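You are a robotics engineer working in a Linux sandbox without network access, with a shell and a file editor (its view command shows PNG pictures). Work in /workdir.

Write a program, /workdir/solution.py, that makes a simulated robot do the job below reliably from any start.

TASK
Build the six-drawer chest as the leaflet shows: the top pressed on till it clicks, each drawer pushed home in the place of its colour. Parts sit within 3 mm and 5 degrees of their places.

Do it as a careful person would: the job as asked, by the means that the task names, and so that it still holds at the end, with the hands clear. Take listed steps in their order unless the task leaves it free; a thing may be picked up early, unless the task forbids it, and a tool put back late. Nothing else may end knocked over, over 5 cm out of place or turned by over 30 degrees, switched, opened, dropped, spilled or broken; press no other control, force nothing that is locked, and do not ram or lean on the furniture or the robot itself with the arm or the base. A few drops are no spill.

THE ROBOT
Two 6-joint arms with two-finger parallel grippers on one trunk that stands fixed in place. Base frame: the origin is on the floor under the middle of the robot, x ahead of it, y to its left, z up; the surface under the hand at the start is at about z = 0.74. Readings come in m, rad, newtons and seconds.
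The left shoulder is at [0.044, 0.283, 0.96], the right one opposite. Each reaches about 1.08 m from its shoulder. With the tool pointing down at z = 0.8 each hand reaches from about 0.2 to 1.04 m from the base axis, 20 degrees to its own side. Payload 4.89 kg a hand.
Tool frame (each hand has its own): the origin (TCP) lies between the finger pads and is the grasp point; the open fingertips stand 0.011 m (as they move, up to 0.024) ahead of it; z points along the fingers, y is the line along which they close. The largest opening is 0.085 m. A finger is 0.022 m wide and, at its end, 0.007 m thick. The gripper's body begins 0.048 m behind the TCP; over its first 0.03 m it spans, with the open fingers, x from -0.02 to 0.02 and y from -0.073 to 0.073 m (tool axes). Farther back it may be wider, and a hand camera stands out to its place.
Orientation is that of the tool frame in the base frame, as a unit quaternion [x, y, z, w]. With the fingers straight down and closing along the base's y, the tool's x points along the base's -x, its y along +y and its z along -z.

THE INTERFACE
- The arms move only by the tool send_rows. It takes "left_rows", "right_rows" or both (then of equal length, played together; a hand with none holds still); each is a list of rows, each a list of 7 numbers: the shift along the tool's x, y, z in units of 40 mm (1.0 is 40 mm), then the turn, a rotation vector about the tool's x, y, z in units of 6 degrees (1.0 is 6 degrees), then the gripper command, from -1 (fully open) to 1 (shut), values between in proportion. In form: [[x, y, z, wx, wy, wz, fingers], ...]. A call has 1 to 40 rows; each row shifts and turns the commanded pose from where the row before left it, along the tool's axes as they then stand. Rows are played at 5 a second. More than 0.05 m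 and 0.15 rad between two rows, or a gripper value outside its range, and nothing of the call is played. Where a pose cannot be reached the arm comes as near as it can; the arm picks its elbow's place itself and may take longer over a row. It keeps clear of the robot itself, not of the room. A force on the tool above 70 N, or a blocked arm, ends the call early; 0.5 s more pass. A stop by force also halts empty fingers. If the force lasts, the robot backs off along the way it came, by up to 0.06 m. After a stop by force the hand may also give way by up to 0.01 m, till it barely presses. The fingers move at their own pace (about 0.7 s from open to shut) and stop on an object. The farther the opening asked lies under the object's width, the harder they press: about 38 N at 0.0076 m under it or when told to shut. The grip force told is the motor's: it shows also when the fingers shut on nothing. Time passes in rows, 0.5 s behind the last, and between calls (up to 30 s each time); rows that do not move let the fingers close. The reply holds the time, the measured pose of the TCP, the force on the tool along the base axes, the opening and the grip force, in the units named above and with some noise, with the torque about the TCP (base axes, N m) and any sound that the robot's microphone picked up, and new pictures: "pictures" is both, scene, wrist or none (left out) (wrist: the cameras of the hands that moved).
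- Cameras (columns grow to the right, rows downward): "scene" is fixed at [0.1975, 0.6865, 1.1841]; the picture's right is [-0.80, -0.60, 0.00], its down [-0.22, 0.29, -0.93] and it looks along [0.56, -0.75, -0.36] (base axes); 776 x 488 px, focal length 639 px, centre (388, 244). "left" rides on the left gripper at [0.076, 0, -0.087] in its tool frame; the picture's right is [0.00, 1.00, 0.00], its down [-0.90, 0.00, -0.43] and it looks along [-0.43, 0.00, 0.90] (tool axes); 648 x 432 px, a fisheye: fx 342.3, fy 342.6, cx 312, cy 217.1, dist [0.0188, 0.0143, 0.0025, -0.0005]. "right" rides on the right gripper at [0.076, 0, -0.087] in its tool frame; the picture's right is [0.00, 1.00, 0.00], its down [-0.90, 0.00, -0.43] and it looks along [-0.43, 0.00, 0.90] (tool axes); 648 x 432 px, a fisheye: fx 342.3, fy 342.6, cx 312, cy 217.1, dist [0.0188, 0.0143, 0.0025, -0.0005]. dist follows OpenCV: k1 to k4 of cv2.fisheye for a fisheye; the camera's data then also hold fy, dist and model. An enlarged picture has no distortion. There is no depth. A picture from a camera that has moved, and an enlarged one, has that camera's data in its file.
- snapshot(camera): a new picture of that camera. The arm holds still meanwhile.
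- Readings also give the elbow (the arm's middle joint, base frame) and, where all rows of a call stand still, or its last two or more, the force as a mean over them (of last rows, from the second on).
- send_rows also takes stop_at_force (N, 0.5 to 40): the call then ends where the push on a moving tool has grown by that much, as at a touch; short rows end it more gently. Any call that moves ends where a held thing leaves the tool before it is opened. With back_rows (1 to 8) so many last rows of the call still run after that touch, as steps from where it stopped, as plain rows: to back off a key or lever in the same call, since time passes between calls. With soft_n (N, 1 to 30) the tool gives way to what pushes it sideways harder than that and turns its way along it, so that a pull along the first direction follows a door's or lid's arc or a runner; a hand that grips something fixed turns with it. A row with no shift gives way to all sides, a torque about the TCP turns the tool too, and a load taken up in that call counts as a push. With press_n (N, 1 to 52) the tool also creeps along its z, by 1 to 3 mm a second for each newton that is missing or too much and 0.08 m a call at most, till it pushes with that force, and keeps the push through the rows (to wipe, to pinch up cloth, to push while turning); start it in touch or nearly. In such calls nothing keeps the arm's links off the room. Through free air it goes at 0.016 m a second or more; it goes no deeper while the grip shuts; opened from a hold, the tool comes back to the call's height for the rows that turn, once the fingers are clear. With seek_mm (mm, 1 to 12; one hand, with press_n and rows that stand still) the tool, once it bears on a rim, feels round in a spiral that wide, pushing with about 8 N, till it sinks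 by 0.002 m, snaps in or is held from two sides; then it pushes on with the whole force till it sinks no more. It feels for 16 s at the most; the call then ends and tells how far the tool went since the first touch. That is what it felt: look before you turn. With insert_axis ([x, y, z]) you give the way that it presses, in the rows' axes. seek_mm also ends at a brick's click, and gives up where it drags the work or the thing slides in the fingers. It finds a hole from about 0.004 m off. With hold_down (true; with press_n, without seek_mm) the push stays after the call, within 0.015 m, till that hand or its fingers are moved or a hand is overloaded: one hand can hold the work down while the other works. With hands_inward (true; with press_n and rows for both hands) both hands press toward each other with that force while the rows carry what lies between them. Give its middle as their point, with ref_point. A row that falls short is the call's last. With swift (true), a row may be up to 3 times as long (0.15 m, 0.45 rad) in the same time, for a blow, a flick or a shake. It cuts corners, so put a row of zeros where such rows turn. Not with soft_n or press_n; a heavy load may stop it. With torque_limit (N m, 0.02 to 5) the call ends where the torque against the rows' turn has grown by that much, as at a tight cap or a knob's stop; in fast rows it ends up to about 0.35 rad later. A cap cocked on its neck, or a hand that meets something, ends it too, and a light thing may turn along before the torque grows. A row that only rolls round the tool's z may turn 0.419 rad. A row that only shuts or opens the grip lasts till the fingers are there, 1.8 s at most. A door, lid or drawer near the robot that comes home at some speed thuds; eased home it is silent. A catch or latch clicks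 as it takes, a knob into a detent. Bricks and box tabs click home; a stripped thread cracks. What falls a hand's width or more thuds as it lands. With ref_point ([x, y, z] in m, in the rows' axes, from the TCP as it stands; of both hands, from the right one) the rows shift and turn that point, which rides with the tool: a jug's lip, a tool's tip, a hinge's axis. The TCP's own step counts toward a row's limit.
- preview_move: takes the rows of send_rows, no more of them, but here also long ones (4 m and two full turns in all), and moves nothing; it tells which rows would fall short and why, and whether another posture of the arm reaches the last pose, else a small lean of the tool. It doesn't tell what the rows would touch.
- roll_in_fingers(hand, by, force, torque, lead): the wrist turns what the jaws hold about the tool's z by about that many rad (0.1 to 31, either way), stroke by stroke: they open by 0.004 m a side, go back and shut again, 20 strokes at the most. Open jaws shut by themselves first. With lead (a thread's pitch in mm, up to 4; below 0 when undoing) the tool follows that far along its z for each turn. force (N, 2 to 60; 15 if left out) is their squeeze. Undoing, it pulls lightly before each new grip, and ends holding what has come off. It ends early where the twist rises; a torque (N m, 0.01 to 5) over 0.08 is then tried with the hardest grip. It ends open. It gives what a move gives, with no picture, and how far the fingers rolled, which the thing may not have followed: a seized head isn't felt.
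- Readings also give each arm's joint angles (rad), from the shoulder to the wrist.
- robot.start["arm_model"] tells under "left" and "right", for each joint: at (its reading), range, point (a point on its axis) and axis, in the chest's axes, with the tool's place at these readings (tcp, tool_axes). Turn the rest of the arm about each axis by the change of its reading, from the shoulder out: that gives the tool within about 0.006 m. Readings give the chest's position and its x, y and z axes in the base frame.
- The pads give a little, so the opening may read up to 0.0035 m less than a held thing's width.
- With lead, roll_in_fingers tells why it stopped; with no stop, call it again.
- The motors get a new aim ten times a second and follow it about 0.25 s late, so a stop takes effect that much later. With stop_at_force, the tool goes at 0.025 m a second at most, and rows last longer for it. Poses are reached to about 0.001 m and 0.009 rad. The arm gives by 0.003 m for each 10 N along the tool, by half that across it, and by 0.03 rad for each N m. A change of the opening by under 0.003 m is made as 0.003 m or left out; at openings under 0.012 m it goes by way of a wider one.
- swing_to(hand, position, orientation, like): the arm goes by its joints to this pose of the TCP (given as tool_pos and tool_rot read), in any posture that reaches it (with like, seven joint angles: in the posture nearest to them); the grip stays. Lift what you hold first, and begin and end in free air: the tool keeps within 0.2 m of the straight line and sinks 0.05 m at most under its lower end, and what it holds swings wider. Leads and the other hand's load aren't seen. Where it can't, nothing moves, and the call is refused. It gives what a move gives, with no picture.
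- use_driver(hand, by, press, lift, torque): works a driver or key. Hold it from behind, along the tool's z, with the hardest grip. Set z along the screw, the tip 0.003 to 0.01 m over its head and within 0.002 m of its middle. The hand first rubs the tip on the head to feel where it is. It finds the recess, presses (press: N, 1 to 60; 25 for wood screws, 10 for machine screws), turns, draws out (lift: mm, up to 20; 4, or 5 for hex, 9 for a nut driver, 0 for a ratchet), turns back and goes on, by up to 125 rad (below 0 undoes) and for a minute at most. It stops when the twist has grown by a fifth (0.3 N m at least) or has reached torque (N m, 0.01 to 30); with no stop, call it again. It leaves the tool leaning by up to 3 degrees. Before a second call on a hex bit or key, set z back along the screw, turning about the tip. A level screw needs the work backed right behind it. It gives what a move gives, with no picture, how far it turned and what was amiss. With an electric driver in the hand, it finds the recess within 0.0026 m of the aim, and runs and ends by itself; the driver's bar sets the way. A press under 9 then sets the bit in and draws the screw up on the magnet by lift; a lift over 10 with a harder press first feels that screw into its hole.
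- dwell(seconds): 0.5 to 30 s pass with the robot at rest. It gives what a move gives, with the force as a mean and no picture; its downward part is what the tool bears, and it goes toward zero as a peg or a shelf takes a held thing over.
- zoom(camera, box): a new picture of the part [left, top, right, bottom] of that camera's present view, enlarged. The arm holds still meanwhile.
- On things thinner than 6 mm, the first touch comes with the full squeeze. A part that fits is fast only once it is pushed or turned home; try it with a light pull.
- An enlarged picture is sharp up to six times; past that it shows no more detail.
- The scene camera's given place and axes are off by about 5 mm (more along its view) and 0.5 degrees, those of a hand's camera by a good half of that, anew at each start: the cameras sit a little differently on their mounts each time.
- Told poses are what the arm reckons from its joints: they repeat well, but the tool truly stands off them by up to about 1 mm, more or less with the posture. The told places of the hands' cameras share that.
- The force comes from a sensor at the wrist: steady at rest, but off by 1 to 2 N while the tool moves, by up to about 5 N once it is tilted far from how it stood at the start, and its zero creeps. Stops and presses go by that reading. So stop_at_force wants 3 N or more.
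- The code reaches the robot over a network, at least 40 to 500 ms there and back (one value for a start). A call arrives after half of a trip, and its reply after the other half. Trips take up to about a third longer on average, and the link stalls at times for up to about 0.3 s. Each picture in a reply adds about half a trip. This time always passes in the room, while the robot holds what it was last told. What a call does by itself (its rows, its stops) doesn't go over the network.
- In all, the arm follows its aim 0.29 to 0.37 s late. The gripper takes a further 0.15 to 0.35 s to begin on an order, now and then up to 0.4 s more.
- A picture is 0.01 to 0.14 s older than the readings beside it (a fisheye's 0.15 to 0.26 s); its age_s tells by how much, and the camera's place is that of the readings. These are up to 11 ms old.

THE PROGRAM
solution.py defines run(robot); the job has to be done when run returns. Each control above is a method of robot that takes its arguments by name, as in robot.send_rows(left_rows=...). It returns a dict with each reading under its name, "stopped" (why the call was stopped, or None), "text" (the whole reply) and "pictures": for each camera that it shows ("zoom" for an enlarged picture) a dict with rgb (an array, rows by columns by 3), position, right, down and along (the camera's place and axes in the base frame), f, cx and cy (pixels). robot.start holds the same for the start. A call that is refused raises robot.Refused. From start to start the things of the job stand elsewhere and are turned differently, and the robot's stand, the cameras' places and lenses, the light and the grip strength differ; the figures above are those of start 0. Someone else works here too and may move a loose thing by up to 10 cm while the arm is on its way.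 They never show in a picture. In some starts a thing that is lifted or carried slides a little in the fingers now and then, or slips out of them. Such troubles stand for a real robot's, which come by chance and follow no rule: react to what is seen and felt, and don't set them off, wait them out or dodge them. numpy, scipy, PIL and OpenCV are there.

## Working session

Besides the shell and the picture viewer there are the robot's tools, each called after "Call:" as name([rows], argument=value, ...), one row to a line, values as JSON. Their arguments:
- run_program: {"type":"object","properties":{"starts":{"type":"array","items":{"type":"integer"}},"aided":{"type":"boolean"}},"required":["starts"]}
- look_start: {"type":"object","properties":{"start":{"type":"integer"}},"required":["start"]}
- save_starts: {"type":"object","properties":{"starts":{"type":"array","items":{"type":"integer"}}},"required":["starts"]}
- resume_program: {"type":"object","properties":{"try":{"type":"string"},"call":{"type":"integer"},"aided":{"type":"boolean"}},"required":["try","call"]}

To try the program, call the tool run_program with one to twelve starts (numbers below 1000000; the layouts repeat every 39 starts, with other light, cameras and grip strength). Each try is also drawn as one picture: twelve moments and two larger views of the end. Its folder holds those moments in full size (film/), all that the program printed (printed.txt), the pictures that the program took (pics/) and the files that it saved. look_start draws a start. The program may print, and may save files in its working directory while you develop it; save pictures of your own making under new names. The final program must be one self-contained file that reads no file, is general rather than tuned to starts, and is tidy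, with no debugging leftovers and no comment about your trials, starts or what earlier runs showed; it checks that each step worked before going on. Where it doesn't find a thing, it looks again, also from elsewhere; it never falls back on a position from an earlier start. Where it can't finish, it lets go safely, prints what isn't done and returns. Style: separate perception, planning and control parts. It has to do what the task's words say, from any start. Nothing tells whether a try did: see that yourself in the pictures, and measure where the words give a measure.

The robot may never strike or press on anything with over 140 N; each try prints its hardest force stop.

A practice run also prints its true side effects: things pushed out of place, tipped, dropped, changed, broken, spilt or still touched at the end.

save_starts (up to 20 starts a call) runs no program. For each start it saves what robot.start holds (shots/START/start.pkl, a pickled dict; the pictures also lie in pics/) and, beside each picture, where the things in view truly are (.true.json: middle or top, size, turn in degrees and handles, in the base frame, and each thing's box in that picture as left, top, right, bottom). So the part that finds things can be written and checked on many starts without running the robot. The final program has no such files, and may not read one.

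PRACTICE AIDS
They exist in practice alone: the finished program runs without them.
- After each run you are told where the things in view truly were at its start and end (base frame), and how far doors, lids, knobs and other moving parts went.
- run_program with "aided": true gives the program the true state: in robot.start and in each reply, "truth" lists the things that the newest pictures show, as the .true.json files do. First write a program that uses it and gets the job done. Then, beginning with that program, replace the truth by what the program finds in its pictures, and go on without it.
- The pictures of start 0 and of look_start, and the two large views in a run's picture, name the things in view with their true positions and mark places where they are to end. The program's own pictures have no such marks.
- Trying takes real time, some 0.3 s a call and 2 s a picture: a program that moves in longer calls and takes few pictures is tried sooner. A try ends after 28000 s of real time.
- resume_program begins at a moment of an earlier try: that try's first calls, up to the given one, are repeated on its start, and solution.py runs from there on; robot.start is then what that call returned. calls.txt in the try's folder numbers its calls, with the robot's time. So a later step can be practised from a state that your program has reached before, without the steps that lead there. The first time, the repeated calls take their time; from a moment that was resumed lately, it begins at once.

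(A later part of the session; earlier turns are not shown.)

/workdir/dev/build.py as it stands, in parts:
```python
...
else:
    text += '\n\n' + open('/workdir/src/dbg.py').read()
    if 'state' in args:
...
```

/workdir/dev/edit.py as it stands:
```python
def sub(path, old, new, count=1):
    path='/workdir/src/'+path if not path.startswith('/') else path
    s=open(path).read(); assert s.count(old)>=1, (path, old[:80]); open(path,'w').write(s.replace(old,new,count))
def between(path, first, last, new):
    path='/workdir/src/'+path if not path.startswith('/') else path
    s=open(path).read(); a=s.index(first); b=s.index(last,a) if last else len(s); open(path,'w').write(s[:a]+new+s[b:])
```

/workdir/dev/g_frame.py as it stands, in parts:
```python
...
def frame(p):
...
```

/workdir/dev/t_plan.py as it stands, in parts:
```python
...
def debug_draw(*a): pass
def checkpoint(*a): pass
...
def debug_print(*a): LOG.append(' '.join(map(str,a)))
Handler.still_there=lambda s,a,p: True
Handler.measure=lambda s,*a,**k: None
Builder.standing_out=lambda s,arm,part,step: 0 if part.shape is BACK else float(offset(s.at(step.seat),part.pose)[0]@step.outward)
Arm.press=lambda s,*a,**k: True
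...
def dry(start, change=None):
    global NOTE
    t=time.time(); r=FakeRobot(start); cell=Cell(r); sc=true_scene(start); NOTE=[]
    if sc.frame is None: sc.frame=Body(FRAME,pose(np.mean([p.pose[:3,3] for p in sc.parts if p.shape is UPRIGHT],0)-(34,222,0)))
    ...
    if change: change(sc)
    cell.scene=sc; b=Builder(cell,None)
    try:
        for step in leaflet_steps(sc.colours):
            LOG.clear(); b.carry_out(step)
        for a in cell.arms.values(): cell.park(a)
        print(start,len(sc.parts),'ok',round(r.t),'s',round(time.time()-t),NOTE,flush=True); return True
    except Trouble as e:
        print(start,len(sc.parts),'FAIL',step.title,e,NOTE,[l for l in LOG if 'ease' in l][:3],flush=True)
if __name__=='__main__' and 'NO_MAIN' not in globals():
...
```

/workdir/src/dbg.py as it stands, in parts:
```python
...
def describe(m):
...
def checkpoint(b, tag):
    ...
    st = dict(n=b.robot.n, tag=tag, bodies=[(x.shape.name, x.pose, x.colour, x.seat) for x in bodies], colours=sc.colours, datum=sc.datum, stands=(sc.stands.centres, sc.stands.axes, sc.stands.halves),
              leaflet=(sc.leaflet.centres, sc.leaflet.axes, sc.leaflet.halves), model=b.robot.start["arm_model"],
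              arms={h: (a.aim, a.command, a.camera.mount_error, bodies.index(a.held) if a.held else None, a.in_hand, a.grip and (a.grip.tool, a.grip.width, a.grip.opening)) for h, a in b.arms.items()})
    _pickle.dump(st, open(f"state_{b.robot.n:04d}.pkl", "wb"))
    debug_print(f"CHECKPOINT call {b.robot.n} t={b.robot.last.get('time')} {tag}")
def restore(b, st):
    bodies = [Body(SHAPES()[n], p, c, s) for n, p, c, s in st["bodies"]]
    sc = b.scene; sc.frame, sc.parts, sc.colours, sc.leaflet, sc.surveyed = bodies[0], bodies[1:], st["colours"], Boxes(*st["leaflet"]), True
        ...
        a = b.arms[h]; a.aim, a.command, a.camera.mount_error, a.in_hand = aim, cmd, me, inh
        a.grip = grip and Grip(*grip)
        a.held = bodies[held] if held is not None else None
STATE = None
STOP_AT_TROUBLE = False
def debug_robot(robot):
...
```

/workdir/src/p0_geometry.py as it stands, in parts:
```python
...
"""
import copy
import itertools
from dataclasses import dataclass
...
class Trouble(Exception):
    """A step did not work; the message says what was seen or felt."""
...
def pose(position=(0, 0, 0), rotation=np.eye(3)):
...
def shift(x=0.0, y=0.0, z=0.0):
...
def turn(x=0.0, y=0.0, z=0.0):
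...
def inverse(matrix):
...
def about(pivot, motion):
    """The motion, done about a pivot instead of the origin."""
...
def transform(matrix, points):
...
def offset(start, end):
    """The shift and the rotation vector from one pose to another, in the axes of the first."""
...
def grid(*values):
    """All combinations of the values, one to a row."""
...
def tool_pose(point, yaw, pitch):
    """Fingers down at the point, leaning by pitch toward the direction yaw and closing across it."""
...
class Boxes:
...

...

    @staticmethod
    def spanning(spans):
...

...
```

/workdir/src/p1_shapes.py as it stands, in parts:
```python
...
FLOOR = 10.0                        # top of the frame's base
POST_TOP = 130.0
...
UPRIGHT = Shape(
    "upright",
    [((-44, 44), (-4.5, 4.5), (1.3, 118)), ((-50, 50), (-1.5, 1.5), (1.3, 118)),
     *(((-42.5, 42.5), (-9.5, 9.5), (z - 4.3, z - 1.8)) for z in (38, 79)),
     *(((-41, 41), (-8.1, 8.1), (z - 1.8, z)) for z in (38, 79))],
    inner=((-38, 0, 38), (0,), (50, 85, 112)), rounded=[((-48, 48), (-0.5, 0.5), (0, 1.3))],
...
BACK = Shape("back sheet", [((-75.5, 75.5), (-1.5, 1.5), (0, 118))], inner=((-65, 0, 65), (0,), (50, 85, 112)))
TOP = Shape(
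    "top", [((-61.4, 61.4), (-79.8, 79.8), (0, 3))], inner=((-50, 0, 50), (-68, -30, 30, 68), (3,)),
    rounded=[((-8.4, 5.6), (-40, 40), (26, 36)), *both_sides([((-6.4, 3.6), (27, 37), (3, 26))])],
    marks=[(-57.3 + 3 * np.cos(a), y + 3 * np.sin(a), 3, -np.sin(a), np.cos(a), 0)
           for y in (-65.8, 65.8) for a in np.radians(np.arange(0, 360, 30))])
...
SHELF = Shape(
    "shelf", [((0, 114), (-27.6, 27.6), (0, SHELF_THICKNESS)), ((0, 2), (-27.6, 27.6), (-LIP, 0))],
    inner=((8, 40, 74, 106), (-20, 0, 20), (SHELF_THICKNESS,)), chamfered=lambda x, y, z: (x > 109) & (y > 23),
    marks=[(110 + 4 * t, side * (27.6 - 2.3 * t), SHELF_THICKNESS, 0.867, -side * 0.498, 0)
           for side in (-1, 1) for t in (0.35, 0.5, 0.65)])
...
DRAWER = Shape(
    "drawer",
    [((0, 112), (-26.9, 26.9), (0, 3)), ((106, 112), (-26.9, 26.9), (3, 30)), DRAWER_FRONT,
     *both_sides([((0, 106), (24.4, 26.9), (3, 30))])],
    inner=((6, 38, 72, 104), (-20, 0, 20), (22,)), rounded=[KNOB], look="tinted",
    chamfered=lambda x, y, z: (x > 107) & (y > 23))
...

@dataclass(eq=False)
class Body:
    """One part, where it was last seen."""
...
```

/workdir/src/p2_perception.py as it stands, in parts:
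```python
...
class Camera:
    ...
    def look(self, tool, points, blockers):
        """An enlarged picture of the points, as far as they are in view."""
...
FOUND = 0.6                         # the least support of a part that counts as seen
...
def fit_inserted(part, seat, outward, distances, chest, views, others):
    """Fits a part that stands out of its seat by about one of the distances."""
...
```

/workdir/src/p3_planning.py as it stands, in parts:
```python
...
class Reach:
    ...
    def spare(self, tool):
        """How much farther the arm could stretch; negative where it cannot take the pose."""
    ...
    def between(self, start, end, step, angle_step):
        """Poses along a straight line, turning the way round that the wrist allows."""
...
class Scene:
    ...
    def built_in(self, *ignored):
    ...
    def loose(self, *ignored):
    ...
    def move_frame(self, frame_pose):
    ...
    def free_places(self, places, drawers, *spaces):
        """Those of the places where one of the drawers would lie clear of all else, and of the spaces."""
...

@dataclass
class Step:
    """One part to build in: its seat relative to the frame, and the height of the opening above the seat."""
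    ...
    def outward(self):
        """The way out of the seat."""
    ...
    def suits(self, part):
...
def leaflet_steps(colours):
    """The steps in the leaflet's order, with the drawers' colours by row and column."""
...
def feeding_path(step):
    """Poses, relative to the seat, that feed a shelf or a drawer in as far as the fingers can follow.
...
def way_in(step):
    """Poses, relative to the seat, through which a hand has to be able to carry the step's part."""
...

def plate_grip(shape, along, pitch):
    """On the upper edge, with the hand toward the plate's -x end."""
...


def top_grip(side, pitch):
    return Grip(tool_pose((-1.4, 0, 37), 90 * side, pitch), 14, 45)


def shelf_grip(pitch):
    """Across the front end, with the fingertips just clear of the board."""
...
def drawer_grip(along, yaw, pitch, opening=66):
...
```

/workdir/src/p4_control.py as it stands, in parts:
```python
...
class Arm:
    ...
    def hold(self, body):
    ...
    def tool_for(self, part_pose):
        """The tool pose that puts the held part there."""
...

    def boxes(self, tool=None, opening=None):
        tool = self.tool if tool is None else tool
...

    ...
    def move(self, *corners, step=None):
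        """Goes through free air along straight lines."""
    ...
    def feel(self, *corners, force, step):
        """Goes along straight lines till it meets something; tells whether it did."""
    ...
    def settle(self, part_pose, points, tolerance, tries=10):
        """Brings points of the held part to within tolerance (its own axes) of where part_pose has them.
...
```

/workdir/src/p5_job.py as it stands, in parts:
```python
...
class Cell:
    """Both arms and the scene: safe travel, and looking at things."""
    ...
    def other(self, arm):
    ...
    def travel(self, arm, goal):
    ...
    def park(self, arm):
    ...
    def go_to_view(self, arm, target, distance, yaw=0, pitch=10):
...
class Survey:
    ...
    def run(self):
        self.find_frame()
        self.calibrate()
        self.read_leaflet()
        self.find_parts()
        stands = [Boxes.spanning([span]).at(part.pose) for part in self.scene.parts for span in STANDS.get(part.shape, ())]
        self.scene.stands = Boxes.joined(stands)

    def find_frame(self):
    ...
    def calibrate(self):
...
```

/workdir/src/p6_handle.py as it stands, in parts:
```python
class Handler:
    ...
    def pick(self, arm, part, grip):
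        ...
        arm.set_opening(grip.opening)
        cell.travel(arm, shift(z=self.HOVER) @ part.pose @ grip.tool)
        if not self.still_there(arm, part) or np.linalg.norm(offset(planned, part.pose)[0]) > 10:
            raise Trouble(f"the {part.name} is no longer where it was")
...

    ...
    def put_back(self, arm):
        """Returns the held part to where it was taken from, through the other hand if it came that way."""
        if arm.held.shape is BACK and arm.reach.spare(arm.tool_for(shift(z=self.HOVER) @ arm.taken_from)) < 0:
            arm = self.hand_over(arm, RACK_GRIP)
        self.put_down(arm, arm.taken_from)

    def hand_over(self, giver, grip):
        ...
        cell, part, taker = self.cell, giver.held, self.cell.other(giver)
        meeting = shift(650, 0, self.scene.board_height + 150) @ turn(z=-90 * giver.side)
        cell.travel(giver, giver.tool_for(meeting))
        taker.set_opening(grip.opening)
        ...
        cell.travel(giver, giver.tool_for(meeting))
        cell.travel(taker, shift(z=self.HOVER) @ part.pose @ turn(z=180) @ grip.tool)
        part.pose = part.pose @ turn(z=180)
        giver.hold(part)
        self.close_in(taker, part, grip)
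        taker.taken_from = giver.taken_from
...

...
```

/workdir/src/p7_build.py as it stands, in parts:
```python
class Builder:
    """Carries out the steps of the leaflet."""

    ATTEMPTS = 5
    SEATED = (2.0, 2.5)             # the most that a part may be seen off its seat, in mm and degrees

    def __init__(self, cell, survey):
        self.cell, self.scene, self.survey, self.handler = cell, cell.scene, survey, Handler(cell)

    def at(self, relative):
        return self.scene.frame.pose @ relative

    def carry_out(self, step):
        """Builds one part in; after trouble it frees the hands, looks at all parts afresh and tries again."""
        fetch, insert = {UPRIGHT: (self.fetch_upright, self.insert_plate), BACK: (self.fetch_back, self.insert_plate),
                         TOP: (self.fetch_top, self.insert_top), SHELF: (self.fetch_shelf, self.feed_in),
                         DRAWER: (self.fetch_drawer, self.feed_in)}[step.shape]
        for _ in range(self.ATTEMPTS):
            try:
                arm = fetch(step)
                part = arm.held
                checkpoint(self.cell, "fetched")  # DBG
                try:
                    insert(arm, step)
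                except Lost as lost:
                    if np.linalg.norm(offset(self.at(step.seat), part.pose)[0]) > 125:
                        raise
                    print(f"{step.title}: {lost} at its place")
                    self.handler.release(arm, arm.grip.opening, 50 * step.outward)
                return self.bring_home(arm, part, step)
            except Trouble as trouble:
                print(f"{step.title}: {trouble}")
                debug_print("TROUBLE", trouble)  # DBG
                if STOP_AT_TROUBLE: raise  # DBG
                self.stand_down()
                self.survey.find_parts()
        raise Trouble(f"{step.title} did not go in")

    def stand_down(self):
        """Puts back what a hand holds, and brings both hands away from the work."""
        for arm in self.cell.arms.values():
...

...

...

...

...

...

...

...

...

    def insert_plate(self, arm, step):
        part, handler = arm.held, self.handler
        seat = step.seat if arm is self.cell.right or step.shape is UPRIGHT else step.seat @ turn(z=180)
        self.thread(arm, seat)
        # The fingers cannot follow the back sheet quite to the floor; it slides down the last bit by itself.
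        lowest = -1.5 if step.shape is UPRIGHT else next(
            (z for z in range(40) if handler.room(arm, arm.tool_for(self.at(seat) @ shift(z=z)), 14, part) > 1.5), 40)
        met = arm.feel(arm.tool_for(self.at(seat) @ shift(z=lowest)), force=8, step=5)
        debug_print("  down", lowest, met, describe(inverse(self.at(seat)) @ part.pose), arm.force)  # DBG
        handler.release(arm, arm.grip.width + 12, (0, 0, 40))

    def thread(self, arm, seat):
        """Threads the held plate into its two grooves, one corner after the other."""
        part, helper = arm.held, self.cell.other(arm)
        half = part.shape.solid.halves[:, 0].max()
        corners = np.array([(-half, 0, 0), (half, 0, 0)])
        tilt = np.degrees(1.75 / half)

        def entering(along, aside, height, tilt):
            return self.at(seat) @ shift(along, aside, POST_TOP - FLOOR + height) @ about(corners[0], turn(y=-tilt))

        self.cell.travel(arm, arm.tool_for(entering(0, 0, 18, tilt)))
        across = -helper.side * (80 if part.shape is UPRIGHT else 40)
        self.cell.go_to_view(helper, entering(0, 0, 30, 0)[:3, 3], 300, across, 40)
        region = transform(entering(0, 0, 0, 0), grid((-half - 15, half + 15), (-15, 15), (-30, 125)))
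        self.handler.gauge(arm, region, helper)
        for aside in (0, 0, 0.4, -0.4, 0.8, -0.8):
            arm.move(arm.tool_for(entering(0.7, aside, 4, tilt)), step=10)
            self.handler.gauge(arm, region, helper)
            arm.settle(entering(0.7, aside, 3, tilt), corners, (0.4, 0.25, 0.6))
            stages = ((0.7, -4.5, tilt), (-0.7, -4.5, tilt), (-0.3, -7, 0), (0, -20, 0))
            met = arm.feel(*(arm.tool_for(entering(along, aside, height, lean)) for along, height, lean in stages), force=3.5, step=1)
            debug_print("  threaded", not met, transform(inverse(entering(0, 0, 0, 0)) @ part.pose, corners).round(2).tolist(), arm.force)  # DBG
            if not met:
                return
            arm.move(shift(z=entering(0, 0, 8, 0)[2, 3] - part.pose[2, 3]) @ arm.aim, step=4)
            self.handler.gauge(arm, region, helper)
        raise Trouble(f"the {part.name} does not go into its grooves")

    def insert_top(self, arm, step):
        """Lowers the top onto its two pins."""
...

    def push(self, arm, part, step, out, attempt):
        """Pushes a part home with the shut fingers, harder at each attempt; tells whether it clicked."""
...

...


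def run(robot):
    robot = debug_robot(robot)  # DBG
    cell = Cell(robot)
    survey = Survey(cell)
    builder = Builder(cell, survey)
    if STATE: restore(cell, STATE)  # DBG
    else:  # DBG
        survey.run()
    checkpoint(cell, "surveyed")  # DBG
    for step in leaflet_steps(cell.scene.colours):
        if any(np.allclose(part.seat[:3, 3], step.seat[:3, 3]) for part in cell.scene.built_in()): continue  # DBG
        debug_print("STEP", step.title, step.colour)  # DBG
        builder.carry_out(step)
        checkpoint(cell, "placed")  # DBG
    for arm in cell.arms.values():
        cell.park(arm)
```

```bash
cd /workdir; cat > /tmp/e.py <<'E'
exec(open('/workdir/dev/edit.py').read())
between('p3_planning.py','def plate_grip(','def top_grip(','''UPRIGHT_GRIP = Grip(tool_pose((0, 0, 113), 0, 45), 9, 32)
# The back sheet leaves its rack held by one end of its upper edge, and goes into the frame held by the other.
BACK_GRIPS = Grip(tool_pose((-45, 0, 120), 0, 45), 3, 32), Grip(tool_pose((33, 0, 120), 180, 50), 3, 32)


''')
sub('p3_planning.py','''@dataclass
class Grip:''','''@dataclass(eq=False)
class Grip:''')
sub('p6_handle.py','''        if arm.held.shape is BACK and arm.reach.spare(arm.tool_for(shift(z=self.HOVER) @ arm.taken_from)) < 0:
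            arm = self.hand_over(arm, RACK_GRIP)
''','''        if arm.grip is BACK_GRIPS[1]:
            arm = self.hand_over(arm, BACK_GRIPS[0])
''')
sub('p6_handle.py','''        meeting = shift(650, 0, self.scene.board_height + 150) @ turn(z=-90 * giver.side)
''','''        meeting = giver.from_own_side(shift(650, 0, self.scene.board_height + 150) @ turn(z=90))
''')
sub('p6_handle.py','''part.pose @ turn(z=180) @ grip.tool)
        part.pose = part.pose @ turn(z=180)
        giver.hold(part)
''','''part.pose @ grip.tool)
''')
sub('p4_control.py','''    def boxes(self, tool=None''','''    def from_own_side(self, sheet_pose):
        """The pose of the held sheet, turned end for end if that brings the hand to its own side."""
        return max(sheet_pose, sheet_pose @ turn(z=180), key=lambda each: self.side * self.tool_for(each)[1, 3])

    def boxes(self, tool=None''')
between('p7_build.py','class Builder:','    @staticmethod','''class Builder:
    """Carries out the steps of the leaflet."""

    ATTEMPTS = 6
    SEATED = 2.0                    # the most that a part may be seen to stand out of its seat

    def __init__(self, robot):
        self.cell = Cell(robot)
        self.scene, self.survey, self.handler = self.cell.scene, Survey(self.cell), Handler(self.cell)
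        self.done = {}              # for each finished step's title, the arm and the part

    def at(self, relative):
        return self.scene.frame.pose @ relative

    def carry_out(self, step):
        """Builds one part in; after trouble it frees the hands, looks at all parts afresh and tries again."""
        arm = part = None
        for attempt in range(self.ATTEMPTS):
            try:
                if attempt:
                    self.stand_down()
                if part is None or part.seat is None:
                    if attempt:
                        self.survey.find_parts()
                    arm, part = self.set_in(step)
                self.bring_home(arm, part, step)
                self.done[step.title] = arm, part
                return
            except Trouble as trouble:
                print(f"{step.title}: {trouble}")
                debug_print("TROUBLE", trouble)  # DBG
                if STOP_AT_TROUBLE: raise  # DBG
                if isinstance(trouble, Lost):
                    self.scene.parts.remove(trouble.part)
        raise Trouble(f"{step.title} did not go in")

    def set_in(self, step):
        """Fetches a part and leaves it in or on its place; gives the arm and the part."""
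        fetch, insert = {UPRIGHT: (self.fetch_upright, self.insert_plate), BACK: (self.fetch_back, self.insert_plate),
                         TOP: (self.fetch_top, self.insert_top), SHELF: (self.fetch_shelf, self.feed_in),
                         DRAWER: (self.fetch_drawer, self.feed_in)}[step.shape]
        if not any(step.suits(part) for part in self.scene.loose()):
            raise Trouble("the part for it is not to be seen")
        arm = fetch(step)
        part = arm.held
        checkpoint(self.cell, "fetched")  # DBG
        try:
            insert(arm, step)
        except Lost as lost:
            if np.linalg.norm(offset(self.at(step.seat), part.pose)[0]) > 125:
                raise
            print(f"{step.title}: {lost} at its place")
            self.handler.release(arm, arm.grip.opening, 70 * step.outward)
        return arm, part

    def stand_down(self):
        """Puts back what a hand holds, and brings both hands away from the work."""
        for arm in self.cell.arms.values():
            if arm.held:
                self.handler.put_back(arm)
        for arm in self.cell.arms.values():
            self.cell.park(arm)

    def withdraw(self):
        """Ends with empty hands, clear of the work; a part that cannot be put back is set down where it is."""
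        for _ in range(3):
            try:
                return self.stand_down()
            except Trouble as trouble:
                print(f"On withdrawing: {trouble}")
            for arm in self.cell.arms.values():
                with contextlib.suppress(Trouble):
                    if arm.held:
                        self.handler.set_down(arm, self.scene.board_height)

    def inspect(self, steps):
        """Looks at every drawer once more, and pushes home one that has come out."""
        for step in steps:
            if step.shape is DRAWER:
                arm, part = self.done.pop(step.title)
                self.cell.park(self.cell.other(arm))
                self.bring_home(arm, part, step)
                self.done[step.title] = arm, part

    def fetch(self, step, grips, parts=None, places=None):
        """Takes up a part for the step by one of the grips, such that it can be carried in; gives the arm or None."""
        parts = parts or [part for part in self.scene.loose() if step.suits(part)]
        places = [self.at(step.seat) @ place for place in way_in(step)] if places is None else places
        way = self.handler.easiest(parts, grips, places)
        if way:
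            self.handler.pick(*way)
        return way and way[0]

    def fetch_upright(self, step):
        return self.needed(self.fetch(step, [UPRIGHT_GRIP]))

    def fetch_back(self, step):
        """The hand that reaches the rack passes the sheet to the one that reaches the back of the frame."""
        giver = self.needed(self.fetch(step, BACK_GRIPS[:1], places=[]))
        return self.handler.hand_over(giver, BACK_GRIPS[1])

    def fetch_top(self, step):
        return self.needed(self.fetch(step, [top_grip(side, pitch) for side in (-1, 1) for pitch in (0, 12, 24)]))

    def fetch_shelf(self, step):
        self.clear_lane(step)
        return self.needed(self.fetch(step, [shelf_grip(35)]))

    def fetch_drawer(self, step):
        """A drawer that no hand can take the right way round is first put down in front of the chest."""
        grips = [drawer_grip(18, 0, 25, opening) for opening in (68, 61)]
        drawers = self.clear_lane(step) or [part for part in self.scene.loose() if step.suits(part)]
        arm = self.fetch(step, grips, drawers)
        if not arm:
            places = [self.at(shift(-160, -10) @ turn(z=yaw) @ shift(-52)) for yaw in (0, 25, -25, 50, -50)]
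            drawer = self.handler.move_drawer(drawers, self.scene.free_places(places, drawers))
            arm = self.fetch(step, grips, [drawer])
        return self.needed(arm)

''')
sub('p0_geometry.py','import copy\n','import contextlib\nimport copy\n')
between('p7_build.py','    def insert_plate(','    def push(','''    def insert_plate(self, arm, step):
        part, handler = arm.held, self.handler
        seat = step.seat if step.shape is UPRIGHT else inverse(self.scene.frame.pose) @ arm.from_own_side(self.at(step.seat))
        self.thread(arm, seat, [self.at(seat) @ place for place in way_in(step)])
        # The fingers cannot follow the back sheet quite to the floor; it slides down the last bit by itself.
        lowest = -1.5 if step.shape is UPRIGHT else next(
            (z for z in range(40) if handler.room(arm, arm.tool_for(self.at(seat) @ shift(z=z)), 14, part) > 1.5), 40)
        met = arm.feel(arm.tool_for(self.at(seat) @ shift(z=lowest)), force=8, step=5)
        debug_print("  down", lowest, met, describe(inverse(self.at(seat)) @ part.pose), arm.force)  # DBG
        handler.release(arm, arm.grip.width + 12, (0, 0, 40))

    def thread(self, arm, seat, places):
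        """Threads the held plate into its two grooves, one corner after the other."""
        part, helper = arm.held, self.cell.other(arm)
        half = part.shape.solid.halves[:, 0].max()
        corners = np.array([(-half, 0, 0), (half, 0, 0)])
        hand_end = np.sign(arm.grip.tool[0, 3] - 1)
        tilt = np.degrees(1.75 / half)

        def entering(along, aside, height, tilt):
            """The plate over the grooves, with the corner under the hand lower than the other."""
            return (self.at(seat) @ shift(-hand_end * along, aside, POST_TOP - FLOOR + height)
                    @ about((hand_end * half, 0, 0), turn(y=hand_end * tilt)))

        self.cell.travel(arm, arm.tool_for(entering(0, 0, 18, tilt)))
        across = -helper.side * (80 if part.shape is UPRIGHT else 40)
        self.cell.go_to_view(helper, entering(0, 0, 30, 0)[:3, 3], 300, across, 40)
        region = transform(entering(0, 0, 0, 0), grid((-half - 15, half + 15), (-15, 15), (-30, 125)))
        self.handler.gauge(arm, region, helper, places)
        for aside in (0, 0, 0.4, -0.4, 0.8, -0.8):
            arm.move(arm.tool_for(entering(0.7, aside, 4, tilt)), step=10)
            self.handler.gauge(arm, region, helper, places)
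            arm.settle(entering(0.7, aside, 3, tilt), corners, (0.4, 0.25, 0.6))
            stages = ((0.7, -4.5, tilt), (-0.7, -4.5, tilt), (-0.3, -7, 0), (0, -20, 0))
            met = arm.feel(*(arm.tool_for(entering(along, aside, height, lean)) for along, height, lean in stages), force=3.5, step=1)
            debug_print("  threaded", not met, transform(inverse(entering(0, 0, 0, 0)) @ part.pose, corners).round(2).tolist(), arm.force)  # DBG
            if not met:
                return
            arm.move(shift(z=entering(0, 0, 8, 0)[2, 3] - part.pose[2, 3]) @ arm.aim, step=4)
            self.handler.gauge(arm, region, helper, places)
        raise Trouble(f"the {part.name} does not go into its grooves")

    def insert_top(self, arm, step):
        """Lowers the top onto its two pins."""
        part, helper = arm.held, self.cell.other(arm)
        holes = grid((-57.3,), (-65.8, 65.8), (0,))
        region = transform(self.at(step.seat), grid((-65, 65), (-85, 85), (-50, 25)))
        self.cell.travel(arm, arm.tool_for(self.at(step.seat) @ shift(z=24)))
        self.cell.go_to_view(helper, self.at(step.seat)[:3, 3], 300, -80 * helper.side, 40)
        for x, y in ((0, 0), (0, 0), (0.6, 0), (-0.6, 0), (0, 0.6), (0, -0.6)):
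            self.handler.gauge(arm, region, helper, [self.at(step.seat)])
            arm.settle(self.at(step.seat) @ shift(x, y, 11), holes, (0.5, 0.5, 1))
            arm.feel(arm.tool_for(self.at(step.seat) @ shift(x, y, -2)), force=5, step=1)
            debug_print("  down", describe(inverse(self.at(step.seat)) @ part.pose), arm.force)  # DBG
            self.handler.gauge(arm, region, helper)
            if np.abs(transform(inverse(self.at(step.seat)) @ part.pose, holes) - holes).max() < 3:
                return self.handler.release(arm, arm.grip.opening, (0, 0, 40))
            arm.move(shift(z=15) @ arm.aim, step=5)
        raise Trouble("the top does not go onto its pins")

    def feed_in(self, arm, step):
        """Feeds a shelf or a drawer into its opening, as far as the fingers can follow."""
        part = arm.held
        start, ready, *inward = feeding_path(step)
        region = transform(self.at(step.seat), grid((-110, 0), (-60, 60), (-12, 75)))
        self.handler.lower(arm, self.at(step.seat) @ start)
        for aside, higher in ((0, 0), (0, 0), (0, 1), (0, -1), (0.8, 0), (-0.8, 0)):
            self.handler.gauge(arm, region, places=[self.at(step.seat) @ place for place in way_in(step)])
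            opening = self.at(step.seat) @ shift(0, aside, higher)
            arm.settle(opening @ ready, grid((0, 112), (0,), (0,)), (1, 0.5, 0.7))
            met = arm.feel(*(arm.tool_for(opening @ place) for place in inward), force=4, step=3)
            debug_print("  slid", met, describe(inverse(self.at(step.seat)) @ part.pose), arm.force)  # DBG
            if not met:
                arm.feel(shift(z=0.3 - inward[-1][2, 3] - higher) @ arm.aim, force=3, step=2)
                return self.handler.release(arm, arm.grip.opening, (-70, 0, 10))
            arm.move(shift(x=(opening @ start)[0, 3] - part.pose[0, 3]) @ arm.aim, step=5)
        raise Trouble(f"the {part.name} does not go into its opening")

    def standing_out(self, arm, part, step):
        """Looks how far a part stands out of its seat."""
        scene, seat = self.scene, self.at(step.seat)
        expected = float(np.clip(offset(seat, part.pose)[0] @ step.outward, 0, 70))
        distances = [0 if part.shape is BACK else expected, *range(0, 72, 8)]
        outline = part.shape.edges[:, :3]
        outer_end = outline[outline @ step.outward > (outline @ step.outward).max() - 45]
        region = np.vstack([transform(seat @ pose(out * step.outward), outer_end) for out in (-25, expected + 25)])
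        for yaw, pitch in ((-20 * arm.side, 20), (0, 35), (20 * arm.side, 20), (-45 * arm.side, 35)):
            self.cell.go_to_view(arm, region.mean(0), 260, yaw, pitch)
            chest, seen = scene.chest(part), Body(part.shape, seat)
            views = [self.cell.look(arm, region)]
            rating = fit_inserted(seen, step.seat, step.outward, distances, chest, views, scene.loose(part))
            distance, angle = offset(chest.pose @ step.seat, seen.pose)
            out = distance @ step.outward
            debug_print("  seat", part.name, round(rating, 2), describe(inverse(chest.pose @ step.seat) @ seen.pose), "frame", describe(chest.pose))  # DBG
            debug_draw("seat " + part.name, views, [seen, chest], scene.loose(part))  # DBG
            if rating >= FOUND and np.linalg.norm(distance - out * step.outward) < 2.8 and np.linalg.norm(angle) < 4:
                part.seat = step.seat @ pose(out * step.outward * (out > self.SEATED))
                scene.move_frame(chest.pose)
                return out
        part.seat = None
        raise Trouble(f"the {part.name} is not seen in its place")

    def bring_home(self, arm, part, step):
        """Pushes a part till it is seen to sit in its place, and the top till it clicks as well."""
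        fast = part.shape is not TOP
        for attempt in range(4):
            out = self.standing_out(arm, part, step)
            if out <= self.SEATED and fast:
                return
            fast |= self.push(arm, part, step, out, attempt)
        raise Trouble(f"the {part.name} does not go home")

''')
between('p7_build.py','def run(robot):',None,'''def run(robot):
    robot = debug_robot(robot)  # DBG
    builder = Builder(robot)
    steps = []
    try:
        if STATE: restore(builder, STATE)  # DBG
        else:  # DBG
            builder.survey.run()
        checkpoint(builder.cell, "surveyed")  # DBG
        steps = leaflet_steps(builder.scene.colours)
        for step in steps:
            if step.title in builder.done: continue  # DBG
            debug_print("STEP", step.title, step.colour)  # DBG
            builder.carry_out(step)
            checkpoint(builder.cell, "placed")  # DBG
        builder.inspect(steps)
    except Trouble as trouble:
        print(f"Stopping: {trouble}")
        if STOP_AT_TROUBLE: raise  # DBG
    builder.withdraw()
    left_over = [step.title for step in steps if step.title not in builder.done] if steps else ["the whole chest"]
    print(f"Not done: {', '.join(left_over)}" if left_over else "The chest is built.")
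''')
s=open('/workdir/src/dbg.py').read()
s=s.replace('''def restore(b, st):
''','''def restore(builder, st):
    b = builder.cell
''').replace('''STATE = None
''','''    for step in leaflet_steps(sc.colours):
        for part in sc.built_in():
            if part.shape is step.shape and np.linalg.norm(part.seat[:3, 3] - step.seat[:3, 3]) < 6:
                part.seat = step.seat; builder.done[step.title] = b.right, part
STATE = None
''').replace("a.in_hand, a.grip and (a.grip.tool, a.grip.width, a.grip.opening)) for","a.in_hand, a.grip and (a.grip.tool, a.grip.width, a.grip.opening)) for").replace('''        a.grip = grip and Grip(*grip)
''','''        a.grip = grip and next((g for g in BACK_GRIPS if np.allclose(g.tool, grip[0])), Grip(*grip))
        a.taken_from = st.get("taken", {}).get(h)
''').replace('model=b.robot.start["arm_model"],','model=b.robot.start["arm_model"], taken={h: a.taken_from for h, a in b.arms.items()},')
open('/workdir/src/dbg.py','w').write(s)
s=open('/workdir/dev/t_plan.py').read()
s=s.replace("Handler.measure=lambda s,*a,**k: None","Handler.measure=lambda s,*a,**k: True")
s=s.replace("Builder.standing_out=lambda s,arm,part,step: 0 if part.shape is BACK else float(offset(s.at(step.seat),part.pose)[0]@step.outward)",
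"""def so(s,arm,part,step):
    out=0 if part.shape is BACK else float(offset(s.at(step.seat),part.pose)[0]@step.outward)
    s.cell.go_to_view(arm,part.centre+(-45,0,0)*np.abs(step.outward[0]),260,-20*arm.side,20)
    part.seat=step.seat@pose(out*step.outward*(out>2)); s.scene.move_frame(s.scene.frame.pose); return out
Builder.standing_out=so""").replace("(-45,0,0)*np.abs","np.array((-45,0,0))*np.abs")
s=s.replace("cell=Cell(r); sc","b=Builder(r); cell=b.cell; sc").replace("cell.scene=sc; b=Builder(cell,None)","cell.scene=b.scene=b.handler.scene=sc")
s=s.replace("        for a in cell.arms.values(): cell.park(a)\n","        b.inspect(leaflet_steps(sc.colours)); b.stand_down()\n")
open('/workdir/dev/t_plan.py','w').write(s)
E
python3 /tmp/e.py; python3 dev/build.py && time sh dev/plan_all.sh
```

```text
1953 lines
0 15 ok 769 s 8 ['moved(-157,-10)', 'moved(-157,-10)']
1 15 ok 797 s 6 ['moved(-157,-10)', 'moved(-157,-10)']
2 15 ok 802 s 12 ['moved(-157,-10)', 'moved(-157,-10)', 'moved(-158,-8)']
3 15 ok 758 s 5 ['moved(-157,-10)']
4 15 ok 774 s 6 ['moved(-157,-10)', 'moved(-157,-10)']
5 15 ok 821 s 7 ['detour3', 'moved(-157,-10)', 'moved(-157,-10)', 'moved(-157,-10)']
6 15 ok 788 s 7 ['detour2', 'detour5', 'moved(-157,-10)', 'moved(-157,-10)']
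7 15 ok 810 s 8 ['moved(-157,-10)', 'moved(-157,-10)', 'moved(-157,-10)']
8 15 ok 830 s 8 ['moved(-157,-10)', 'moved(-157,-10)', 'moved(-158,-12)', 'moved(-157,-10)']
9 15 ok 773 s 6 ['moved(-157,-10)', 'moved(-157,-10)']
10 15 ok 762 s 8 ['detour2', 'moved(-157,-10)']
11 15 ok 763 s 8 ['moved(-158,-8)']
12 15 ok 775 s 5 ['moved(-157,-10)', 'moved(-157,-10)']
13 15 ok 774 s 7 ['detour3', 'detour6', 'moved(-157,-10)']
14 15 ok 799 s 6 ['moved(-157,-10)', 'moved(-157,-10)']
15 15 ok 825 s 9 ['moved(-157,-10)', 'moved(-158,-12)', 'moved(-157,-10)']
16 15 ok 793 s 9 ['moved(-157,-10)', 'moved(-157,-10)']
17 15 ok 773 s 6 ['moved(-157,-10)']
18 15 ok 762 s 8 ['detour2', 'moved(-157,-10)']
19 15 ok 839 s 7 ['moved(-157,-10)', 'moved(-157,-10)', 'moved(-157,-10)', 'moved(-157,-10)']
real	1m14.956s
user	2m28.159s
sys	0m0.161s
```

```bash
cd /workdir; cat > /tmp/e.py <<'E'
exec(open('/workdir/dev/edit.py').read())
sub('p5_job.py','''        self.find_frame()
        self.calibrate()
        self.read_leaflet()
        self.find_parts()
        stands''','''        for _ in range(3):
            try:
                self.find_frame()
                self.calibrate()
                self.read_leaflet()
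                self.find_parts()
                break
            except Trouble as trouble:
                print(f"The survey: {trouble}")
        else:
            raise Trouble("the survey did not succeed")
        stands''')
E
python3 /tmp/e.py; python3 dev/build.py
```

```text
1960 lines
```

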